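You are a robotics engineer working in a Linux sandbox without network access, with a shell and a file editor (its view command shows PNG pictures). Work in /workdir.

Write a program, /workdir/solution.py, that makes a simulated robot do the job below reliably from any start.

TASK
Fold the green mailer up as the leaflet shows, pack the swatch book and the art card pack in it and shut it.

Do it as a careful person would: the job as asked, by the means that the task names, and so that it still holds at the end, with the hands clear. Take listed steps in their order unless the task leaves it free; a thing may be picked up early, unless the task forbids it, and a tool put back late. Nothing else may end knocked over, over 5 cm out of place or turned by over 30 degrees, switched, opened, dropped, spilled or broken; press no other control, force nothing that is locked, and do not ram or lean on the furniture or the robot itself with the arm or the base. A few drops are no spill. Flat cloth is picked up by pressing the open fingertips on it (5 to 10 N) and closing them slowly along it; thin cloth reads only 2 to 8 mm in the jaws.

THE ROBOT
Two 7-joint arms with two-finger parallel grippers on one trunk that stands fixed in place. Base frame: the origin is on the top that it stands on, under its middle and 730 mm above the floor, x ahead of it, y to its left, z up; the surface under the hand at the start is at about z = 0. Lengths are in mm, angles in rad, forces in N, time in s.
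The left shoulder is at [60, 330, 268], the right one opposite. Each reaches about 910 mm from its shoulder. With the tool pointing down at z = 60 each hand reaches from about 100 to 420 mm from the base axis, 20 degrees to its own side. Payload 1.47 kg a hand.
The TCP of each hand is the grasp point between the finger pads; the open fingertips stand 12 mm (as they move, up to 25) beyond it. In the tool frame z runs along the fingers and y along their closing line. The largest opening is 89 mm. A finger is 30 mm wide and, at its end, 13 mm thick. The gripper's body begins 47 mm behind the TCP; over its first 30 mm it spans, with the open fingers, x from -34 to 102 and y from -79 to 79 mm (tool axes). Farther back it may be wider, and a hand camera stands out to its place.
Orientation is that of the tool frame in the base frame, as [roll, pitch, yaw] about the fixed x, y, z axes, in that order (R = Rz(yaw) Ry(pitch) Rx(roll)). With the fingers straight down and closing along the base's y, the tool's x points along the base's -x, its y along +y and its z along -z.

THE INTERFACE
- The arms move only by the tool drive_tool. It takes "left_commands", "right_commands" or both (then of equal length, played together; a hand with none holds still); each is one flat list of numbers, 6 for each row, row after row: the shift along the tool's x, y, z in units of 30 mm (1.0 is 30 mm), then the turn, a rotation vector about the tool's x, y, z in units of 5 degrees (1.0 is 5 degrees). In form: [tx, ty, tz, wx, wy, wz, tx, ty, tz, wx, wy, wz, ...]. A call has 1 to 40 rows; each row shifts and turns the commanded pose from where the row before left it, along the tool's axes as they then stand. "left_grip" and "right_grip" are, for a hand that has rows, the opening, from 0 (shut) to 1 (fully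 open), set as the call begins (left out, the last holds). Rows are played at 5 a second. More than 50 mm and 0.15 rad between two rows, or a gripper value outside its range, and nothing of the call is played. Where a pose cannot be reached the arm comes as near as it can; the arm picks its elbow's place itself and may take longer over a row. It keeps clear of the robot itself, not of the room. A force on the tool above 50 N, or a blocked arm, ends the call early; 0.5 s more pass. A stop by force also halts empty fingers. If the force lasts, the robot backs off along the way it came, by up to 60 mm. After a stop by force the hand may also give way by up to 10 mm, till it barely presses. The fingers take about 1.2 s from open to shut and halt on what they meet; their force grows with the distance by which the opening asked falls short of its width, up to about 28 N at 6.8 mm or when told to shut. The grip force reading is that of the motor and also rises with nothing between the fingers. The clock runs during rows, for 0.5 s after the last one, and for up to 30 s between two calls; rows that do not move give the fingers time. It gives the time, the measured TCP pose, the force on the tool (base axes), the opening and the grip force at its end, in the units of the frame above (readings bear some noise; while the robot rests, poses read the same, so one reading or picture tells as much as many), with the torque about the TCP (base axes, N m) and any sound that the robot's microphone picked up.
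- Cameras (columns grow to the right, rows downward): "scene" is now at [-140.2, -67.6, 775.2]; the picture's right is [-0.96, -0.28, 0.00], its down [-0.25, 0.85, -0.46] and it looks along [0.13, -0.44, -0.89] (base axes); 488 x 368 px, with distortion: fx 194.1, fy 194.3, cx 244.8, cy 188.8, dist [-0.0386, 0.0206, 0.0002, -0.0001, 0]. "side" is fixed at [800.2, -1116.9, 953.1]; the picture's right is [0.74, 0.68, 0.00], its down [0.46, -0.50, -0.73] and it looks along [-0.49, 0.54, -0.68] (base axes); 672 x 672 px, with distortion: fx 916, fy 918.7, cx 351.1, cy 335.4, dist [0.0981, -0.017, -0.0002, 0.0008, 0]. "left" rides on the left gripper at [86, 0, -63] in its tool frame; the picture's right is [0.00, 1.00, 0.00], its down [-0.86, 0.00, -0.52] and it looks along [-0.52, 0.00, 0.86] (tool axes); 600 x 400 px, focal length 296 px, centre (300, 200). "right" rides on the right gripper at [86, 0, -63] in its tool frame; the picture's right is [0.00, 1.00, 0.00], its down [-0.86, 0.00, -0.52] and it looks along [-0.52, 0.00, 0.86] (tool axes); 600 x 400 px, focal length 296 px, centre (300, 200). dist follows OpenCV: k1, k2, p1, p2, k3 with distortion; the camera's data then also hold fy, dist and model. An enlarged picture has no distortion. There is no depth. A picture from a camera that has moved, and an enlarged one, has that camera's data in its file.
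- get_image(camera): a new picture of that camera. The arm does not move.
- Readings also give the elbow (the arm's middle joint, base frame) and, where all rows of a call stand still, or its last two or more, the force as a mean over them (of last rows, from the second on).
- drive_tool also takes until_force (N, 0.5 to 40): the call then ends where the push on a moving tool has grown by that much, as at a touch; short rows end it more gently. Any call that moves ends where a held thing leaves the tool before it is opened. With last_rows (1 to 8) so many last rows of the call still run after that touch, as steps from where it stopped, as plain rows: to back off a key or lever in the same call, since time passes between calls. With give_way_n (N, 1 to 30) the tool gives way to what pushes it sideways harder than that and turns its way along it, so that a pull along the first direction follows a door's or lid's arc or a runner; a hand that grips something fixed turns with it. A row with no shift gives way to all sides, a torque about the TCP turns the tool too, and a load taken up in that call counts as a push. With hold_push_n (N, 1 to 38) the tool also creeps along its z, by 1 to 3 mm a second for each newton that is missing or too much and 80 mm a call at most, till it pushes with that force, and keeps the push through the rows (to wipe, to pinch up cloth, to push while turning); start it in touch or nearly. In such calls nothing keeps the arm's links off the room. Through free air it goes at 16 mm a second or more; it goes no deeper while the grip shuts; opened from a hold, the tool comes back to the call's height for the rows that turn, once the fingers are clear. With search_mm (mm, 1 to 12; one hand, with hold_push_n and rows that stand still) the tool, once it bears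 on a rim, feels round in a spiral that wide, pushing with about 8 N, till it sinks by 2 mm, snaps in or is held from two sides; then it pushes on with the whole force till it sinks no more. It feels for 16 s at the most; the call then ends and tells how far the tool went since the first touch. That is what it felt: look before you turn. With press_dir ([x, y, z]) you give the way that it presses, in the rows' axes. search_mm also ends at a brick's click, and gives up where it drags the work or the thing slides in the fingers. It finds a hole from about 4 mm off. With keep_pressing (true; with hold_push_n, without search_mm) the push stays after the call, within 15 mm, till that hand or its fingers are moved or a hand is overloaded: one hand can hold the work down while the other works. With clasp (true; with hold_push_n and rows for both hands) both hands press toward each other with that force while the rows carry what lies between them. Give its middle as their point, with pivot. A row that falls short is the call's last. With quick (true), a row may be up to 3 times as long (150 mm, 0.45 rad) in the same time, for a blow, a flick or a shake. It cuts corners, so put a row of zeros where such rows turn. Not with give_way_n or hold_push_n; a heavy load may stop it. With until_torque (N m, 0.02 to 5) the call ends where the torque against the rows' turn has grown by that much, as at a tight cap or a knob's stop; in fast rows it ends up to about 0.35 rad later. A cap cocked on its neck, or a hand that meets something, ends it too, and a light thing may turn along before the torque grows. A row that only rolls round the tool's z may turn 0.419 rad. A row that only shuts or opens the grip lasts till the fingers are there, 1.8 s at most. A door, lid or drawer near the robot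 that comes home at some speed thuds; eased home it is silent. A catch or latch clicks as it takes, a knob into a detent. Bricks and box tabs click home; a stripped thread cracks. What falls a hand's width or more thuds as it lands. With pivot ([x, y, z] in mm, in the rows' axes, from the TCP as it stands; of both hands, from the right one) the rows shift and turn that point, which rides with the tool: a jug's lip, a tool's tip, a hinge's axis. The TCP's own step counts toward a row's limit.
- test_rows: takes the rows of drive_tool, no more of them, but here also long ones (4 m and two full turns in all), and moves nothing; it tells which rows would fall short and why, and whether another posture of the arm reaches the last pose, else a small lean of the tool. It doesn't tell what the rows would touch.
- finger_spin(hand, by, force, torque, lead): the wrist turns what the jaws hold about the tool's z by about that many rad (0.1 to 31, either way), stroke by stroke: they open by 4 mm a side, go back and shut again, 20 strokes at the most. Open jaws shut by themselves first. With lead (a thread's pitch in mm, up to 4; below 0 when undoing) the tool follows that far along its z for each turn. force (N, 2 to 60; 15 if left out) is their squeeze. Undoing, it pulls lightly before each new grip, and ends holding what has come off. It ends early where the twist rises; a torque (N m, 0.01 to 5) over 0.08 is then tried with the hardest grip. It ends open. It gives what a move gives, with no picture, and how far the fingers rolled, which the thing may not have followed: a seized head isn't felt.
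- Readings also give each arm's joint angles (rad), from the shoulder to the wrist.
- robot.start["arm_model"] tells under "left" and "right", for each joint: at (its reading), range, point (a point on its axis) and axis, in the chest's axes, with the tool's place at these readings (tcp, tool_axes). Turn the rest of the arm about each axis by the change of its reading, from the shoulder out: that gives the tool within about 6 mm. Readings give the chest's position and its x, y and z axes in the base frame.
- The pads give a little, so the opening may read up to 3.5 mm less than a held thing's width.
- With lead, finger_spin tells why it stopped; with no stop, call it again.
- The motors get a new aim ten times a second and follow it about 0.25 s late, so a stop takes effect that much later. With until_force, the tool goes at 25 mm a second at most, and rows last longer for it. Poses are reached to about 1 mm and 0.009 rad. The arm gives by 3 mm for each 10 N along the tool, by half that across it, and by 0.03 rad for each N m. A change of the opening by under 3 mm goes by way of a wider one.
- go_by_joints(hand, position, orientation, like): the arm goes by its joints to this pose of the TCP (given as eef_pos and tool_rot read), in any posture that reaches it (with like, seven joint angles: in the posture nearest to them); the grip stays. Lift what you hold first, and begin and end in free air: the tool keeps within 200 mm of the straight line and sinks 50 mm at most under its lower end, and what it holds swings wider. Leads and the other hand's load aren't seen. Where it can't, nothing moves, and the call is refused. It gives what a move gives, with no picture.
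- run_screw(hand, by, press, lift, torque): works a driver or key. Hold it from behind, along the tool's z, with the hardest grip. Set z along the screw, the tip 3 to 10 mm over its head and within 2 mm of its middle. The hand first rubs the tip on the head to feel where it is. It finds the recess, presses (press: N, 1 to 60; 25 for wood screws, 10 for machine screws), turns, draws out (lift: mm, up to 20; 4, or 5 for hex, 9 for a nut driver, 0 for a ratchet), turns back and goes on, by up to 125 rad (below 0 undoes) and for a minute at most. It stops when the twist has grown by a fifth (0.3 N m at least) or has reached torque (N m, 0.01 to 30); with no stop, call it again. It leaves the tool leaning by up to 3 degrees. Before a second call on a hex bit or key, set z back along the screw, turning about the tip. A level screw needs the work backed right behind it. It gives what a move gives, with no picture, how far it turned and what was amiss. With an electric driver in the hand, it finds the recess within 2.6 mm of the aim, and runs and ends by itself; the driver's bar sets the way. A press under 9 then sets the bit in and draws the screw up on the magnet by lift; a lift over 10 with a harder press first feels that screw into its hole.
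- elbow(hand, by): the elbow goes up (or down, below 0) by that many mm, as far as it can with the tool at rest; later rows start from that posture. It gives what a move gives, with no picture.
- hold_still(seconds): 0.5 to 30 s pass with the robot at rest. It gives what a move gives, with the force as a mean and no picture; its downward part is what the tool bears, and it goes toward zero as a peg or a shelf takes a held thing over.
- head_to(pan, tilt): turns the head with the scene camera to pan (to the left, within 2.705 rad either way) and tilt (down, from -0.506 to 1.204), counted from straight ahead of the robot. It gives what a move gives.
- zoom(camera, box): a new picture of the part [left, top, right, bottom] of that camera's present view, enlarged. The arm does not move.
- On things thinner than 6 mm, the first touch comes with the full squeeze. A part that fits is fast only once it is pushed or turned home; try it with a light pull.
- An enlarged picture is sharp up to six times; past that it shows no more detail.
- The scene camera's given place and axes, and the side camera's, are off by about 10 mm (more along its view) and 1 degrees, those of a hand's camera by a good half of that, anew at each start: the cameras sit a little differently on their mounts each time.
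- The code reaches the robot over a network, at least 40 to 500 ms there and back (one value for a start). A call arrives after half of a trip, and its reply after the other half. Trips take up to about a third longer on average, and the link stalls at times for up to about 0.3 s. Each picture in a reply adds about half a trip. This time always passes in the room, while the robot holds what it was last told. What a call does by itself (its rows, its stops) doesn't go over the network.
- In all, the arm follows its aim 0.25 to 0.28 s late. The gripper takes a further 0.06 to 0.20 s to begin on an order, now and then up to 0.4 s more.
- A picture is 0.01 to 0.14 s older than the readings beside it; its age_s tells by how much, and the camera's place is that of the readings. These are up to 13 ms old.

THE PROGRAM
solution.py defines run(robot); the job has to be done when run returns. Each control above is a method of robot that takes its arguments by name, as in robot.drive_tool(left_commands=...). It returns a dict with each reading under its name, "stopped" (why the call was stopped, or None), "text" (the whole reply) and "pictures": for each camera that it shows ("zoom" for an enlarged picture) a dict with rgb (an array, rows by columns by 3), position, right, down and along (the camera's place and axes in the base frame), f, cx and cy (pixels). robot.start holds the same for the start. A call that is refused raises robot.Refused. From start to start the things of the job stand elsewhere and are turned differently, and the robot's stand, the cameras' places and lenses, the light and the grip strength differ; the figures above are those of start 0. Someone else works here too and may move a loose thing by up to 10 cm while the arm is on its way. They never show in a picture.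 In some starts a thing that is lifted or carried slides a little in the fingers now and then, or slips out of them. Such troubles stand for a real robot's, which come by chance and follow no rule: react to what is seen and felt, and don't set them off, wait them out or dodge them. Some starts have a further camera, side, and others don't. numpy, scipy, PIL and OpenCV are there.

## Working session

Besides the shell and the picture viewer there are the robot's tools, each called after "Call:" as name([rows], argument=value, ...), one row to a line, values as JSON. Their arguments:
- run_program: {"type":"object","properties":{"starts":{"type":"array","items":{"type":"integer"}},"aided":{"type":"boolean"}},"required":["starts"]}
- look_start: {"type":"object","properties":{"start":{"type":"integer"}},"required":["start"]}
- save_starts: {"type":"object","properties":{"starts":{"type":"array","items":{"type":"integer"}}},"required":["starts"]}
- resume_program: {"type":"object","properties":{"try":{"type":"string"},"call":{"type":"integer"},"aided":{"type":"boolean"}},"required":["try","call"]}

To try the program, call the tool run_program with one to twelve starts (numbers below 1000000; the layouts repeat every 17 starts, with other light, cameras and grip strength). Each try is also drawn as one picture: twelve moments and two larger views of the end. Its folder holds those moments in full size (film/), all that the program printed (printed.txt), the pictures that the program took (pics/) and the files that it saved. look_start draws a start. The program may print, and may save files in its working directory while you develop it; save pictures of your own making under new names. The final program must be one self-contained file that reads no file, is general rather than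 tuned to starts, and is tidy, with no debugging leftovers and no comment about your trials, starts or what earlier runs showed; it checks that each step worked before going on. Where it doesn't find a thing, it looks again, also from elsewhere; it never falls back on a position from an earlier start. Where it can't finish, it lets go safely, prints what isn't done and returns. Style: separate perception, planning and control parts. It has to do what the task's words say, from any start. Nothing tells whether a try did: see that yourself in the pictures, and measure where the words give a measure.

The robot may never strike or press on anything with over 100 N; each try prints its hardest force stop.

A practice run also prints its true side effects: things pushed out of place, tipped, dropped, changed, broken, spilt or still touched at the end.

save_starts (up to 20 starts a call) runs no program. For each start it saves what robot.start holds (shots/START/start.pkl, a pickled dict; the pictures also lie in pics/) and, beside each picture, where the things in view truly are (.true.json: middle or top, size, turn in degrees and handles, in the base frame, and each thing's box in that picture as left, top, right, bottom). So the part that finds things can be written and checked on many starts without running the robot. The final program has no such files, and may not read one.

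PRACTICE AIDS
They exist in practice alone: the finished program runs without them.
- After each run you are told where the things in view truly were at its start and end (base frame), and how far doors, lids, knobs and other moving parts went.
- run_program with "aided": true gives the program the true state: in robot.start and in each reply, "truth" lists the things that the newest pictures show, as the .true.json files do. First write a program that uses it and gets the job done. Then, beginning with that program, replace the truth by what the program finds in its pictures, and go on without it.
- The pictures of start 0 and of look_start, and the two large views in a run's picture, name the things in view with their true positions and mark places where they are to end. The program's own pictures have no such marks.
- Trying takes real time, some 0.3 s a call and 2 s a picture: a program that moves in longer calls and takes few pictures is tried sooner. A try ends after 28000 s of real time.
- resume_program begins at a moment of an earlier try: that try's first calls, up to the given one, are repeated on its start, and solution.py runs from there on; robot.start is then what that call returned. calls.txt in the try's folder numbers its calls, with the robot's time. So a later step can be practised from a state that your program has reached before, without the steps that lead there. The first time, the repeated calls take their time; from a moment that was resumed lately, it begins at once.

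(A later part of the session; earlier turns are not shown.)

```bash
cd /workdir && cat model.py lib0.py lib1.py lib2.py
```

```text
# name: (parent, hinge point, hinge axis, outline) in the flat blank's frame
def _panels():
    P={'base':(None,None,None,[(-88.3,-54),(88.3,-54),(88.3,54),(-88.3,54)])}
    P['front']=('base',(0,-54),(-1,0),[(-84.8,-54),(-84.8,-114),(-10,-114),(-7,-107),(0,-104),(7,-107),(10,-114),(84.8,-114),(84.8,-54)])
    P['back']=('base',(0,54),(1,0),[(84.8,54),(84.8,115.2),(-84.8,115.2),(-84.8,54)])
    P['lid']=('back',(0,115.2),(1,0),[(77,115.2),(77,219.5),(-77,219.5),(-77,115.2)])
    P['tuck']=('lid',(0,219.5),(1,0),[(72.5,219.5),(72.5,254),(67,268),(53,274),(-53,274),(-67,268),(-72.5,254),(-72.5,219.5)])
    for s,n in((1,'+'),(-1,'-')):
        f=lambda pts:[(s*x,y) for x,y in pts][::s]
        ear=[(84.8,56),(133.5,56),(133.5,97.5),(109.3,110.5),(84.8,113)]
        P['bear'+n]=('back',(s*84.8,0),(0,-s),f(ear))
        P['fear'+n]=('front',(s*84.8,0),(0,-s),f([(x,-y) for x,y in ear][::-1]))
        P['wing'+n]=('lid',(s*77,0),(0,-s),f([(77,117),(88,119),(100,126),(116,141),(128,161),(128,194),(77,212)]))
        P['outer'+n]=('base',(s*88.3,0),(0,-s),f([(88.3,-54),(149.3,-54),(149.3,54),(88.3,54)]))
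        P['top'+n]=('outer'+n,(s*149.3,0),(0,-s),f([(149.3,-51),(156.1,-51),(156.1,51),(149.3,51)]))
        P['inner'+n]=('top'+n,(s*156.1,0),(0,-s),f([(156.1,-51),(213.5,-48),(213.5,-38),(217.4,-38),(217.4,-18),(213.5,-18),(213.5,18),(217.4,18),(217.4,38),(213.5,38),(213.5,48),(156.1,51)]))
    return P
PANELS=_panels()
def frames(fold):
    out={}
    for n,(par,pt,ax,_) in PANELS.items():
        if par is None: out[n]=np.eye(4); continue
        R=rotv(np.r_[ax,0]*np.radians(fold.get(n,0))); p=np.r_[pt,1.5]
        out[n]=out[par]@T(R,p-R@p)
    return out
def outline(fold,M=np.eye(4),z=1.5):
    F=frames(fold)
    return {n:(np.c_[np.array(v[3],float),np.full(len(v[3]),z),np.ones(len(v[3]))]@(M@F[n]).T)[:,:3] for n,v in PANELS.items()}
def _fill(poly,step=5):
    import cv2
    poly=np.array(poly,np.float32); lo,hi=poly.min(0),poly.max(0)
    g=[(x,y) for x in np.arange(lo[0],hi[0],step) for y in np.arange(lo[1],hi[1],step) if cv2.pointPolygonTest(poly,(float(x),float(y)),False)>=0]
    for a,c in zip(poly,np.roll(poly,-1,0)): g+=list(np.linspace(a,c,int(np.linalg.norm(c-a)/step)+2))
    g=np.array(g); return np.c_[g,np.full(len(g),1.5),np.ones(len(g))]
FILL={n:_fill(v[3]) for n,v in PANELS.items()}
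def clear(P,w,fold,M=np.eye(4),lim=12):
    F=frames(fold); out={}
    for n in PANELS:
        d=sdf(P,w,(FILL[n]@(M@F[n]).T)[:,:3]).min()-1.5
        if d<lim: out[n]=round(d)
    return out
TN={'front wall':'front','back wall':'back','lid':'lid','tuck flap':'tuck'}
for a,n in(('right','+'),('left','-')):
    TN.update({a+' front ear':'fear'+n,a+' back ear':'bear'+n,a+' lid wing':'wing'+n,a+' outer wall':'outer'+n,a+' wall top':'top'+n,a+' inner wall':'inner'+n})
def folds(tr): return {TN[n]:t['now'] for n,t in tr.items() if n in TN}
def _ang(s):
    f=folds(s.truth); m=s.truth.get('green mailer')
    return ' '.join(f'{n}={f[n]:.0f}' for n in PANELS if n in f and abs(f[n])>=1.5)+' ?'+','.join(n for n in list(PANELS)[1:] if n not in f)+(' M=%s %s tilt %s'%(m['centre'],m['yaw'],m['tilt']) if m else '')
Bot.angles=_ang
import numpy as np
from scipy.spatial.transform import Rotation as Rot
np.set_printoptions(precision=1,suppress=True,linewidth=200)
def unit(v):
    v=np.asarray(v,float); return v/np.linalg.norm(v)
def T(R,p):
    M=np.eye(4); M[:3,:3]=R; M[:3,3]=p; return M
def rotv(v): return Rot.from_rotvec(v).as_matrix()
def axes(z,y):
    z=unit(z); y=unit(np.asarray(y,float)-z*np.dot(y,z)); return np.column_stack([np.cross(y,z),y,z])
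LOG=[]
class Bot:
    def __init__(s,robot):
        s.r=robot; s.ey={}; s.last=robot.start; s.cmd={h:s.pose(h) for h in('left','right')}; s.truth={}; s.take(robot.start)
    def take(s,r):
        if 'left_eef_pos' in r:
            s.last=r
            for h in('left','right'):
                if abs(r[h+'_elbow'][1])>412 and r['time_s']>6 and s.ey.get(h,0)<abs(r[h+'_elbow'][1])-3: print('ELBOW',h,r['time_s'],r[h+'_elbow'])
                s.ey[h]=abs(r[h+'_elbow'][1])
        if 'passed its limit' in (r.get('stopped') or '') or 'block' in (r.get('stopped') or ''): print('!!',r['time_s'],r['stopped'][:120])
        for l in r.get('text','').split('\n'):
            if 'sound' in l or 'click' in l or 'heard' in l: print('SOUND',l[:150])
        for t in r.get('truth',[]) or []: s.truth[t['name'].replace('green mailer ','')]=t
        return r
    def pose(s,h): return T(Rot.from_euler('xyz',s.last[h+'_tool_rot']).as_matrix(),s.last[h+'_eef_pos'])
    def F(s,h): return np.array(s.last[h+'_ft_force'])
    def rows(s,A,way,step,ang):
        out=[]
        for B in way:
            w=Rot.from_matrix(A[:3,:3].T@B[:3,:3]).as_rotvec(); d=B[:3,3]-A[:3,3]
            n=max(1,int(np.ceil(max(np.linalg.norm(d)/step,np.linalg.norm(w)/ang)-1e-6)))
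            R=A[:3,:3]
            for i in range(n):
                out.append(np.r_[R.T@d/n/30,np.degrees(w)/n/5]); R=R@rotv(w/n)
            A=B
        return out
    def move(s,h,way,step=30,ang=0.12,grip=None,still=0,meas=False,**kw):
        if isinstance(way,np.ndarray): way=[way]
        rows=s.rows(s.pose(h) if meas else s.cmd[h],way,step,ang)+[np.zeros(6)]*still
        for i in range(0,len(rows),40):
            a={h+'_commands':[float(x) for x in np.concatenate(rows[i:i+40])]}
            if grip is not None: a[h+'_grip']=grip
            q0=s.last[h+'_joint angles']; P0=s.pose(h); r=s.take(s.r.drive_tool(**a,**kw)); LOG.append((h,q0,P0,rows[i:i+40],r[h+'_joint angles'],r['stopped']))
            if r['stopped']: break
        if 'short' in r['text']: print('SHORT',[l for l in r['text'].split('\n') if 'short' in l][0][:200])
        s.cmd[h]=way[-1].copy() if not r['stopped'] and 'hold_push_n' not in kw else s.pose(h)
        return r
    def jump(s,h,P,like=None):
        kw={} if like is None else {'like':like}
        r=s.take(s.r.go_by_joints(hand=h,position=P[:3,3].tolist(),orientation=Rot.from_matrix(P[:3,:3]).as_euler('xyz').tolist(),**kw)); s.cmd[h]=P.copy(); return r
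    def look(s,c='side'):
        s.truth={}; r=s.take(s.r.get_image(camera=c)); return r
    def angles(s):
        return ' '.join(f"{''.join(w[0] for w in n.split())}={t['now']:.0f}" for n,t in sorted(s.truth.items()) if 'now' in t)+(' M=%s %s tilt %s'%(s.truth['green mailer']['centre'],s.truth['green mailer']['yaw'],s.truth['green mailer']['tilt']) if 'green mailer' in s.truth else '')
    def say(s,h,tag=''):
        print(tag,h[0],s.pose(h)[:3,3],'F',s.F(h),'w',s.last[h+'_width'],'ey %.0f'%s.last[h+'_elbow'][1],(s.last['stopped'] or '').replace('the force on the tool changed by as much as was asked','touch').split(';')[0][:150])
def frame(t):
    return T(rotv([0,0,np.radians(t['yaw'])]),[t['centre'][0],t['centre'][1],0])
Z=np.array([0,0,1.])
def tip(w): return 12.2+np.sqrt(55**2-(w/2-8.985)**2)-42.04
PTS=np.array([[0,0,0],[0,0,0],[0,0,293],[52.5,0,293],[-25,0,635.5],[-25,0,635.5],[-101,0,732.5]])
LO=np.array([-3.054,-2.024,-3.054,-0.052,-3.054,-1.658,-3.054]);HI=np.array([3.054,2.059,3.054,3.159,3.054,3.106,3.054])
def fk(h,q):
    sg=1 if h=='right' else -1
    R=np.eye(3); p=np.array([60,-330.*sg,268]); prev=np.zeros(3); ax=[];pt=[]
    for i in range(7):
        p=p+R@(PTS[i]-prev); prev=PTS[i]; c,s=np.cos(q[i]),np.sin(q[i])
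        if i%2: a=R[:,1]; R=R@np.array([[c,0,s],[0,1,0],[-s,0,c]])
        else: a=R[:,2]*sg; s*=sg; R=R@np.array([[c,-s,0],[s,c,0],[0,0,1]])
        ax.append(a);pt.append(p)
    return T(R@np.diag([-1,-1,1]),p+R@[0,0,149.8]),np.array(ax),np.array(pt)
def pcost(q,ax,pt):
    ey=abs(pt[3,1])-390; g=np.zeros(7)
    c=0.5*q[2]**2+0.6*q[4]**2+12*max(q[3]-2.6,0)**2+4*max(abs(q[6])-2.6,0)**2+(max(ey,0)/40)**2
    g[2]=q[2]; g[4]=1.2*q[4]; g[3]=24*max(q[3]-2.6,0); g[6]=8*max(abs(q[6])-2.6,0)*np.sign(q[6])
    if ey>0: g[:3]+=2*ey/1600*np.sign(pt[3,1])*np.cross(ax[:3],pt[3]-pt[:3])[:,1]
    return c,g
def ik(h,P,q,it=60):
    q=np.array(q,float)
    for k in range(it):
        X,ax,pt=fk(h,q)
        e=np.r_[(P[:3,3]-X[:3,3])/300,Rot.from_matrix(P[:3,:3]@X[:3,:3].T).as_rotvec()]
        J=np.vstack([np.cross(ax,X[:3,3]-pt).T/300,ax.T])
        Ji=J.T@np.linalg.inv(J@J.T+1e-4*np.eye(6))
        c,g=pcost(q,ax,pt)
        n=(np.eye(7)-Ji@J)@g*0.1*(k<it-6); n*=min(1,0.08/(np.abs(n).max()+1e-9))
        d=Ji@e-n
        q=np.clip(q+d*min(1,0.4/(np.abs(d).max()+1e-9)),LO+0.03,HI-0.03)
    return q,np.linalg.norm(e),c
def seed(h,P):
    sg=1 if h=='right' else -1
    a=np.arctan2(P[1,3]+330*sg,P[0,3]-60); best=None
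    for q7 in(-2.5,-1,1,2.5):
        q,e,c=ik(h,P,[a*sg,0,0,2,0,1.1,q7])
        c+=e*300
        if best is None or c<best[0]: best=(c,q,e)
    return best[1],best[2]
def goto(b,h,P):
    q,e=seed(h,P); r=b.jump(h,P,like=q.tolist()); 
    if r['stopped'] or e>0.01: print('goto',h,e,r['stopped'])
    return r
def hinge_pose(H,u,beta,w,feat,uz,flip=1):
    """hand leaning outward by beta; feat = offset along outer dir of the reference tip point"""
    b=np.radians(beta); zt=-Z*np.cos(b)-u*np.sin(b); n=u*np.cos(b)-Z*np.sin(b)
    p=H+u*uz[0]+Z*uz[1]
    return T(axes(zt,n*flip),p-tip(w)*zt-feat*n)
LOCAL={'front wall':(0,-54),'back wall':(0,54),'left outer wall':(-88.3,0),'right outer wall':(88.3,0)}
def mframe(tr):
    m=tr['green mailer']; c=np.array(m['centre'][:2]); a0=np.radians(m['yaw'])
    A=[(0,0)];B=[c]
    for n,l in LOCAL.items():
        if n in tr: A.append(l);B.append(tr[n]['pivot'][:2])
    for s,n in((-1,'left'),(1,'right')):
        if all(abs(tr.get(n+k,{'now':9})['now'])<3 for k in(' outer wall',' wall top',' inner wall')):
            A+=[(s*186.05,0),(s*156.1,0),(s*149.3,0)];B+=[tr[n+' inner wall']['centre'][:2],tr[n+' inner wall']['pivot'][:2],tr[n+' wall top']['pivot'][:2]]
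    A=np.array(A,float);B=np.array(B,float); a,bb=A-A.mean(0),B-B.mean(0)
    k=2500
    th=np.arctan2((a[:,0]*bb[:,1]-a[:,1]*bb[:,0]).sum()+k*np.sin(a0),(a*bb).sum()+k*np.cos(a0)); R=rotv([0,0,th])
    return T(R,np.r_[B.mean(0)-R[:2,:2]@A.mean(0),0])
def on_panel(H,u,alpha,r,w,flip=1,lean=0):
    """hand in the panel's plane at fold angle alpha, fingertips at radius r"""
    a=np.radians(alpha); d=u*np.cos(a)+Z*np.sin(a); n=u*np.sin(a)-Z*np.cos(a)
    zt=rotv(n*np.radians(lean))@-d
    return T(axes(zt,n*flip),H+1.5*Z+d*r-tip(w)*zt)
X=np.array([1.,0,0]);Y=np.array([0,1.,0])
def sh(P,d):
    Q=P.copy(); Q[:3,3]+=d; return Q
def place(R,p,feat): return T(R,np.asarray(p,float)-R@np.asarray(feat,float))
def lean(u,beta,cam=1,side=0):
    """tool x = cam*u, top leaning toward u by beta, and toward cross(Z,u) by side"""
    b=np.radians(beta); z=-Z*np.cos(b)-u*np.sin(b); x=cam*(u*np.cos(b)-Z*np.sin(b))
    return rotv(-u*np.radians(side))@np.column_stack([x,np.cross(z,x),z])
def touch(b,h,d,f=3,step=3):
    r=b.move(h,sh(b.cmd[h],d),step=step,until_force=f); b.cmd[h]=b.pose(h); return r
def hold(b,h,p,R,N=28,jump=True,high=60,keep=True):
    P=place(R,p,[0,0,24.4])
    if jump: ready(b,h,sh(P,Z*high))
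    b.move(h,sh(P,Z*14),grip=0,still=2); touch(b,h,-Z*25,5)
    o=unit(np.r_[(np.array([60,330. if h=='left' else -330])-p[:2]),0])
    b.move(h,sh(b.cmd[h],-Z*N*0.24+o*N*0.15),step=4)
    for i in range(4):
        F=b.F(h); b.move(h,sh(b.cmd[h],np.r_[F[:2]*0.4,(F[2]-N)*0.22]),step=4)
        if b.F(h)[2]>0.85*N: break
    if keep: b.move(h,[b.cmd[h]],still=3,hold_push_n=N,keep_pressing=True,press_dir=(R.T@-Z).tolist())
    b.say(h,'hold')
def unhold(b,h,up=60):
    b.move(h,sh(b.pose(h),Z*up),meas=True)
def drag(b,h,goal,R):
    for i in range(6):
        b.look(h); M=mframe(b.truth); d=np.r_[goal,0]-M[:3,3]
        if np.linalg.norm(d)<4: break
        s=d/0.42; s*=min(1,150/np.linalg.norm(s))
        P=place(R,M[:3,3]+3*Z-(s-d)/2,[0,0,24.4])
        b.move(h,sh(P,Z*12),grip=0); touch(b,h,-Z*25); b.move(h,sh(b.cmd[h],-Z*2)); b.move(h,sh(b.cmd[h],s),step=12); b.move(h,sh(b.cmd[h],Z*70))
    print('dragged',i,M[:3,3])
def ang(b,cam='side'):
    b.look(cam); print('   ',b.angles())
def ang2(b):
    t={}
    for c in('side','scene','left','right'):
        b.look(c); t.update(b.truth)
    b.truth=t; print('   ',b.angles())
def boxes(w):
    return np.array([[-16,16,-w/2-13,w/2+13,-25,tip(w)],[-20,20,-min(79,w/2+34),min(79,w/2+34),-60,-25],[-15,15,-90,90,-95,-50],[-34,31,-58,58,-165,-47],[-60,-30,-18,18,-135,-80],[70,112,-22,22,-110,-55],[31,70,-10,10,-130,-100],[-45,45,-45,45,-260,-160]],float)
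def cloud(w):
    out=[]
    for B in boxes(w):
        g=np.stack(np.meshgrid(*[np.linspace(B[2*i],B[2*i+1],int((B[2*i+1]-B[2*i])/14)+2) for i in range(3)]),-1).reshape(-1,3); out.append(g)
    return np.vstack(out)
def sdf(P,w,pts):
    q=(pts-P[:3,3])@P[:3,:3]; B=boxes(w); d=np.maximum(B[:,0::2]-q[:,None],q[:,None]-B[:,1::2])
    return (np.linalg.norm(np.maximum(d,0),axis=2)+np.minimum(d.max(2),0)).min(1)
def gap(way,w,Q,wq):
    c=cloud(wq)@Q[:3,:3].T+Q[:3,3]
    return round(min(sdf(P,w,c).min() for P in way),1)
def D(u,a): return u*np.cos(np.radians(a))+Z*np.sin(np.radians(a))
def lift_edge(b,h,E,u,R,ft,pre=6):
    P=place(R,E+u*7,ft)
    b.move(h,sh(P,Z*10),grip=0,still=2); touch(b,h,-Z*12,2); b.say(h,'table')
    touch(b,h,-u*20,5,step=2); b.say(h,'edge')
    P=b.cmd[h]; b.move(h,sh(P,-u*pre-Z*0.3*pre)); b.say(h,'pre')
    return P
def upright(R):
    z=R[:,2]; w=np.cross(z,-Z); n=np.linalg.norm(w)
    return R if n<1e-6 else rotv(w/n*np.arctan2(n,-z[2]))@R
def ready(b,h,P,z=130,via=None):
    """joint move to an upright pose near P, then rows"""
    s=np.array([60,330. if h=='left' else -330,0]); p=np.r_[P[:2,3] if via is None else via,0]; d=p-s; r=np.linalg.norm(d)
    p=s+d*max(1,320/r); p[2]=max(z,P[2,3])
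    goto(b,h,T(upright(P[:3,:3]),p))
    return b.move(h,[T(P[:3,:3],np.r_[P[:2,3],p[2]]),P])
def reach(b,h,way):
    rows=b.rows(b.cmd[h],way,45,0.14)
    return b.r.test_rows(**{h+'_commands':[float(x) for x in np.concatenate(rows[:40])]})['text'][:260]
def getM(b,quiet=False):
    t={}
    for c in('side','scene','left','right'):
        b.look(c); t.update(b.truth)
    b.truth=t
    if not quiet: print('   ',b.angles())
    M=mframe(t); return M,(lambda x,y,z=0:(M@[x,y,z,1])[:3])
HOME={'left':[350,260,200],'right':[350,-300,200]}
def home(b,h):
    P=b.pose(h); b.move(h,sh(P,Z*max(10,150-P[2,3])),meas=True); goto(b,h,T(lean(X,0,-1) if 0 else lean(Y,0,1 if h=='left' else -1),HOME[h]))
def carry(b,h,goal,yaw=90,xm=-40):
    M,W=getM(b,True); s=1 if h=='left' else -1
    R=lean(M[:3,0]*s,0); P=place(R,W(xm,-58,28),[0,0,24.4])
    ready(b,h,sh(P,Z*60)); b.move(h,b.cmd[h],grip=0.55,still=3); b.move(h,P); b.move(h,P,grip=0,still=5); b.say(h,'grip')
    G=T(rotv([0,0,np.radians(yaw)]),np.r_[goal,0]); Q=G@place(lean(X*s,0),[xm,-54,28],[0,0,24.4])
    b.move(h,Q,step=15); b.move(h,Q,grip=0.55,still=5); b.move(h,sh(Q,Z*70)); 
def move2(b,ways,step=30,ang=0.12,**kw):
    rows={h:b.rows(b.cmd[h],w,step,ang) for h,w in ways.items()}; n=max(len(r) for r in rows.values())
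    for h,w in ways.items():
        if len(w)==1 and len(rows[h])<n:
            A=b.cmd[h]; d=np.linalg.norm(w[0][:3,3]-A[:3,3]); rows[h]=b.rows(A,w,max(d,1e-3)/n,ang)
        rows[h]+=[np.zeros(6)]*(n-len(rows[h]))
    r=b.take(b.r.drive_tool(**{h+'_commands':[float(x) for x in np.concatenate(v)] for h,v in rows.items()},**kw))
    for h,w in ways.items(): b.cmd[h]=b.pose(h) if r['stopped'] else w[-1].copy()
    return r
def zoom(b,p,half=70,cam='side'):
    pic=b.r.get_image(camera=cam)['pictures'][cam]; d=np.asarray(p)-pic['position']; z=d@pic['along']
    u=pic['cx']+pic['f']*(d@pic['right'])/z; v=pic['cy']+pic['f']*(d@pic['down'])/z
    b.r.zoom(camera=cam,box=[int(u-half),int(v-half),int(u+half),int(v+half)])
def front(b,top=150):
    M,W=getM(b)
    u=-M[:3,1]; ex=M[:3,0]
    hold(b,'left',W(14,28,3),lean(rotv([0,0,-0.7])@-u,24),32)
    h='right'; R=lean(u,0,-1); ft=[16,0,24.4]
    ready(b,h,place(R,W(-22,-140,70),ft))
    P=lift_edge(b,h,W(-22,-114),u,R,ft,10)
    H0=(P@np.r_[ft,1])[:3]-60*u
    b.move(h,[place(R,H0+50*D(u,a)+Z*np.interp(a,[0,38],[-3,0]),ft) for a in (9,18,28,38)],step=12)
    H=H0-ex*22; at=lambda x,z,k=0: place(lean(u,0,-1,side=-12*k),H+u*x+Z*z-ex*18*k,ft)
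    b.move(h,[sh(b.cmd[h],u*18),at(68,25),at(66,2)])
    def pt(a):
        p=38*D(X,a)+1.5*D(X,a-90)+1.5*Z; return at(p[0],p[2],1)
    way=[pt(a) for a in np.linspace(90,top,6)]
    b.move(h,[at(54,2),at(52,12),at(49,20),at(44,28),at(37,34),at(20,38,.5)]+way,step=12)
    b.move(h,way[::-1]+[sh(way[0],u*25),sh(way[0],u*25+Z*60)],step=20)
    home(b,'left')
inv=np.linalg.inv
def station(x,y,yaw=90): return T(rotv([0,0,np.radians(yaw)]),[x,y,0])
def wall_grip(xm,r,ln):
    """tool pose in the flat front wall's frame; camera and lean toward the side that xm is on"""
    s=np.sign(xm); a=np.radians(ln); z=np.array([-s*np.sin(a),np.cos(a),0]); x=np.array([s*np.cos(a),np.sin(a),0])
    return place(np.column_stack([x,np.cross(z,x),z]),[xm,-54-r,1.5],[0,0,24.4])
def held(M,th,G): return M@frames({'front':th})['front']@G
def grip_wall(b,h,M,G,th=90):
    P=held(M,th,G); up=-P[:3,2]
    ready(b,h,sh(P,up*70)); b.move(h,b.cmd[h],grip=0.75,still=3); b.move(h,P); b.move(h,P,grip=0,still=6); b.say(h,'grip')
def let_go(b,h):
    P=b.cmd[h]; b.move(h,P,grip=0.75,still=5); b.move(h,sh(P,-P[:3,2]*75))
def swung(M,phi): return M@inv(frames({'back':phi})['back'])
def back(b):
    M,W=getM(b); G=wall_grip(-55,22,5); A,B='right','left'
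    grip_wall(b,A,M,G)
    S=station(285,-120); b.move(A,held(S,90,G),step=15)
    W=lambda x,y,z=0:(S@[x,y,z,1])[:3]
    hold(b,B,W(62,96,3),lean(S[:3,1],12),20,keep=False)
    at=lambda p,psi:held(swung(S,p),psi-p,G)
    b.move(A,[at(p,90-p/8) for p in np.linspace(10,80,8)],step=15); b.say(A,'swung'); ang(b)
    b.move(A,[at(p,90-p/8) for p in np.linspace(70,42,4)],step=20)
    P=b.pose(B); b.move(B,[sh(P,Z*25),sh(P,Z*50+Y*60),sh(P,Z*150+Y*170+X*110)],meas=True)
    b.move(A,[at(p,90) for p in(30,15,0)]+[at(0,60)],step=20); let_go(b,A)
def back2(b,top=142):
    M,W=getM(b); A,B='right','left'; ex,u=M[:3,0],M[:3,1]; a0=folds(b.truth).get('back',34)-2
    hold(b,A,W(-192,-10,3),rotv(Y*0.15)@lean(-ex,0),28,keep=False)
    H=W(-10,54,1.5); ft=[-16,0,24.4]
    def at(r,a,dz=0,ln=0,xm=0): return place(lean(u,ln),H+r*D(u,a)+2*D(u,a-90)+Z*dz+ex*xm,ft)
    P=at(222,a0,-35); ready(b,B,sh(P,u*12+Z*80),via=[220,-60]); b.move(B,sh(P,u*12),grip=0); b.say(B,'behind')
    b.move(B,[at(220,a,-35) for a in np.linspace(a0,85,6)],step=15)
    b.move(B,[at(170,100,0,10),at(120,110,0,12),at(70,112,0,12),at(45,112,0,12)],step=15)
    b.move(B,[at(45,125,0,5),at(45,135),at(45,top+8)],step=8); b.say(B,'top'); ang(b)
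    b.move(B,[at(45,a,0,12) for a in(130,112)]+[at(60,100,0,20),at(100,85,0,25),at(120,66,0,30),sh(at(150,66,0,25),ex*120),sh(at(170,80,0,0),ex*250),sh(at(170,120,0,0),ex*290)],step=15); ang(b)
def front2(b,top=150):
    M,W=getM(b); B='left'; ex,u=M[:3,0],-M[:3,1]; H=W(-25,-54,1.5); ft=[16,0,24.4]
    at=lambda x,z: place(lean(u,0,-1),H+u*x+Z*z,ft)
    def pt(a):
        p=42*D(X,a)+1.5*D(X,a-90); return at(p[0],p[2])
    goto(b,B,T(lean(u,0,1),[380,-120,160]))
    at=lambda x,z: place(lean(u,0,1),H+u*x+Z*z,[-16,0,24.4])
    b.move(B,[at(55,90),at(55,20)]); b.move(B,[at(40,25),at(20,38)]+[pt(a) for a in(90,110,125,135,top)],step=10); b.say(B,'top')
    b.move(B,[pt(a) for a in(125,110,90)]+[at(30,45),at(35,110)]); home(b,'left'); unhold(b,'right',100)

FING=np.array([(x,y*k,24.4-d) for x in(-16,16) for y in(-1,1) for k,d in((6.3,0),(13,8),(13,30))])
def tilt(yaw,toward,by):
    """hand with its camera toward yaw, its top leaning toward a heading (degrees in the box frame)"""
    d=lambda a:np.array([np.cos(np.radians(a)),np.sin(np.radians(a)),0])
    return rotv(np.cross(Z,d(toward))*np.radians(by))@lean(d(yaw),0)
def mirror(P,s):
    if s>0: return P
    return np.diag([-1,1,1,1])@P@np.diag([1,-1,1,1])
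def ear_pose(end,wall,a,R,r=33,hgt=24):
    """shut fingers touching the outer face of the +x ear"""
    n,e=(('front','fear+'),('back','bear+'))[end>0]
    F=frames({n:wall,e:a})[e]; p=(F@[84.8+r,end*(54+hgt),0,1])[:3]; out=-F[:3,2]
    P=place(R,p+out*45,[0,0,24.4]); q=(FILL[e]@F.T)[:,:3]
    for i in range(6): P=sh(P,-out*(sdf(P,0,q).min()-1.5))
    return P
def ears(b,s,S,G,back=78):
    B='left' if s>0 else 'right'; w=lambda P:S@mirror(P,s)
    A='right' if s>0 else 'left'; way=fear_way(80); b.move(A,held(S,80,G))
    ready(b,B,w(sh(way[0],Z*70))); b.move(B,w(way[0]),grip=0); b.move(B,[w(P) for P in way[:-3]],step=12)
    for P in way[-3:]:
        b.move(B,w(P),step=12); b.say(B,'fear'); b.say(A); ang(b)
    b.move(B,[w(P) for P in way[::-1][:5]]+[w(sh(way[7],X*20+Z*70))],step=20); ang(b)
    way=bear_way(back)
    b.move(B,[w(sh(way[3],X*45+Z*30)),w(sh(way[0],X*40+Z*5)),w(way[0])])
    b.move(B,[w(P) for P in way],step=12); b.say(B,'bear'); ang(b)
    b.move(B,[w(P) for P in way[::-1][:5]]+[w(sh(way[7],X*40+Z*70)),w(T(tilt(-90,0,0),[400,-130,130]))],step=20); ang(b)
def roll(b,s,S,G,top=65):
    A='right' if s>0 else 'left'; n='outer'+'-+'[s>0]
    at=lambda a:held(S@inv(frames({n:a})[n]),85,G)
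    b.move(A,[at(a) for a in np.linspace(8,top,8)],step=20); b.say(A,'rolled'); ang(b)
    b.move(A,[at(a) for a in np.linspace(top,20,6)],step=20); ang(b); b.move(A,[at(10),at(0),held(S,90,G)]); b.say(A); ang(b)
def side(b,s,S,a0=32):
    B='left' if s>0 else 'right'; R=tilt(-90,-90,12)
    def at(x,z,w=60):  # inner pad's lower edge
        return S@mirror(place(R,[x+w/2,-8,z],[0,0,tip(w)]),s)
    a0=folds(b.truth)['outer'+'-+'[s>0]]; arc=[(88.3+129*np.cos(np.radians(a))+7,max(6,129*np.sin(np.radians(a))-22)) for a in np.linspace(a0,90,8)]
    b.move(B,[at(arc[0][0]+18,90),at(arc[0][0]+18,arc[0][1])],grip=60/89)
    b.move(B,[at(*p) for p in arc],step=12); b.say(B,'up'); ang(b)
    for x,z in((72,104),(53,89),(44,67)):
        b.move(B,at(x,z),step=10); b.say(B,(x,z)); ang(b)
    for x,z,w in((46,44,56),(56,28,42),(68,20,27),(77,17,14),(80,17,0)):
        b.move(B,at(x,z,max(w,10)),grip=w/89,step=6,still=3); b.say(B,(x,z)); ang(b)
    b.move(B,at(70,17,30),grip=30/89,still=3); b.move(B,at(70,110,30)); ang2(b)
def follow(h,way):
    q,e=seed(h,way[0]); out=[]
    for P in way:
        q,e,c=ik(h,P,q,6); q,e,c=ik(h,P,q,6); _,ax,pt=fk(h,q); out.append((q[3],abs(pt[3,1]),pt[3,0],q[5],abs(q[6]),e))
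    o=np.array(out); return 'q4 %.2f ey %.0f ex %.0f q6 %.1f..%.1f q7 %.1f e %.3f'%(o[:,0].max(),o[:,1].max(),o[:,2].min(),o[:,3].min(),o[:,3].max(),o[:,4].max(),o[:,5].max())
def leaf(way,w=0):
    c=cloud(w); m=1e9
    for P in way:
        q=c@P[:3,:3].T+P[:3,3]; m=min(m,((393+0.12*q[:,1]+0.73*q[:,2]-q[:,0])*0.8).min())
    return round(m)
def fear_way(wall=90): 
    R=tilt(0,-90,8); return [ear_pose(-1,wall,a,R) for a in np.linspace(-15,150,12)]
def bear_way(back=78):
    f=lambda a,v:np.interp(a,[0,90],v)
    return [ear_pose(1,back,a,tilt(0,f(a,[-8,-70]),f(a,[38,32])),f(a,[44,34]),f(a,[30,26])) for a in np.linspace(-35,145,13)]
```

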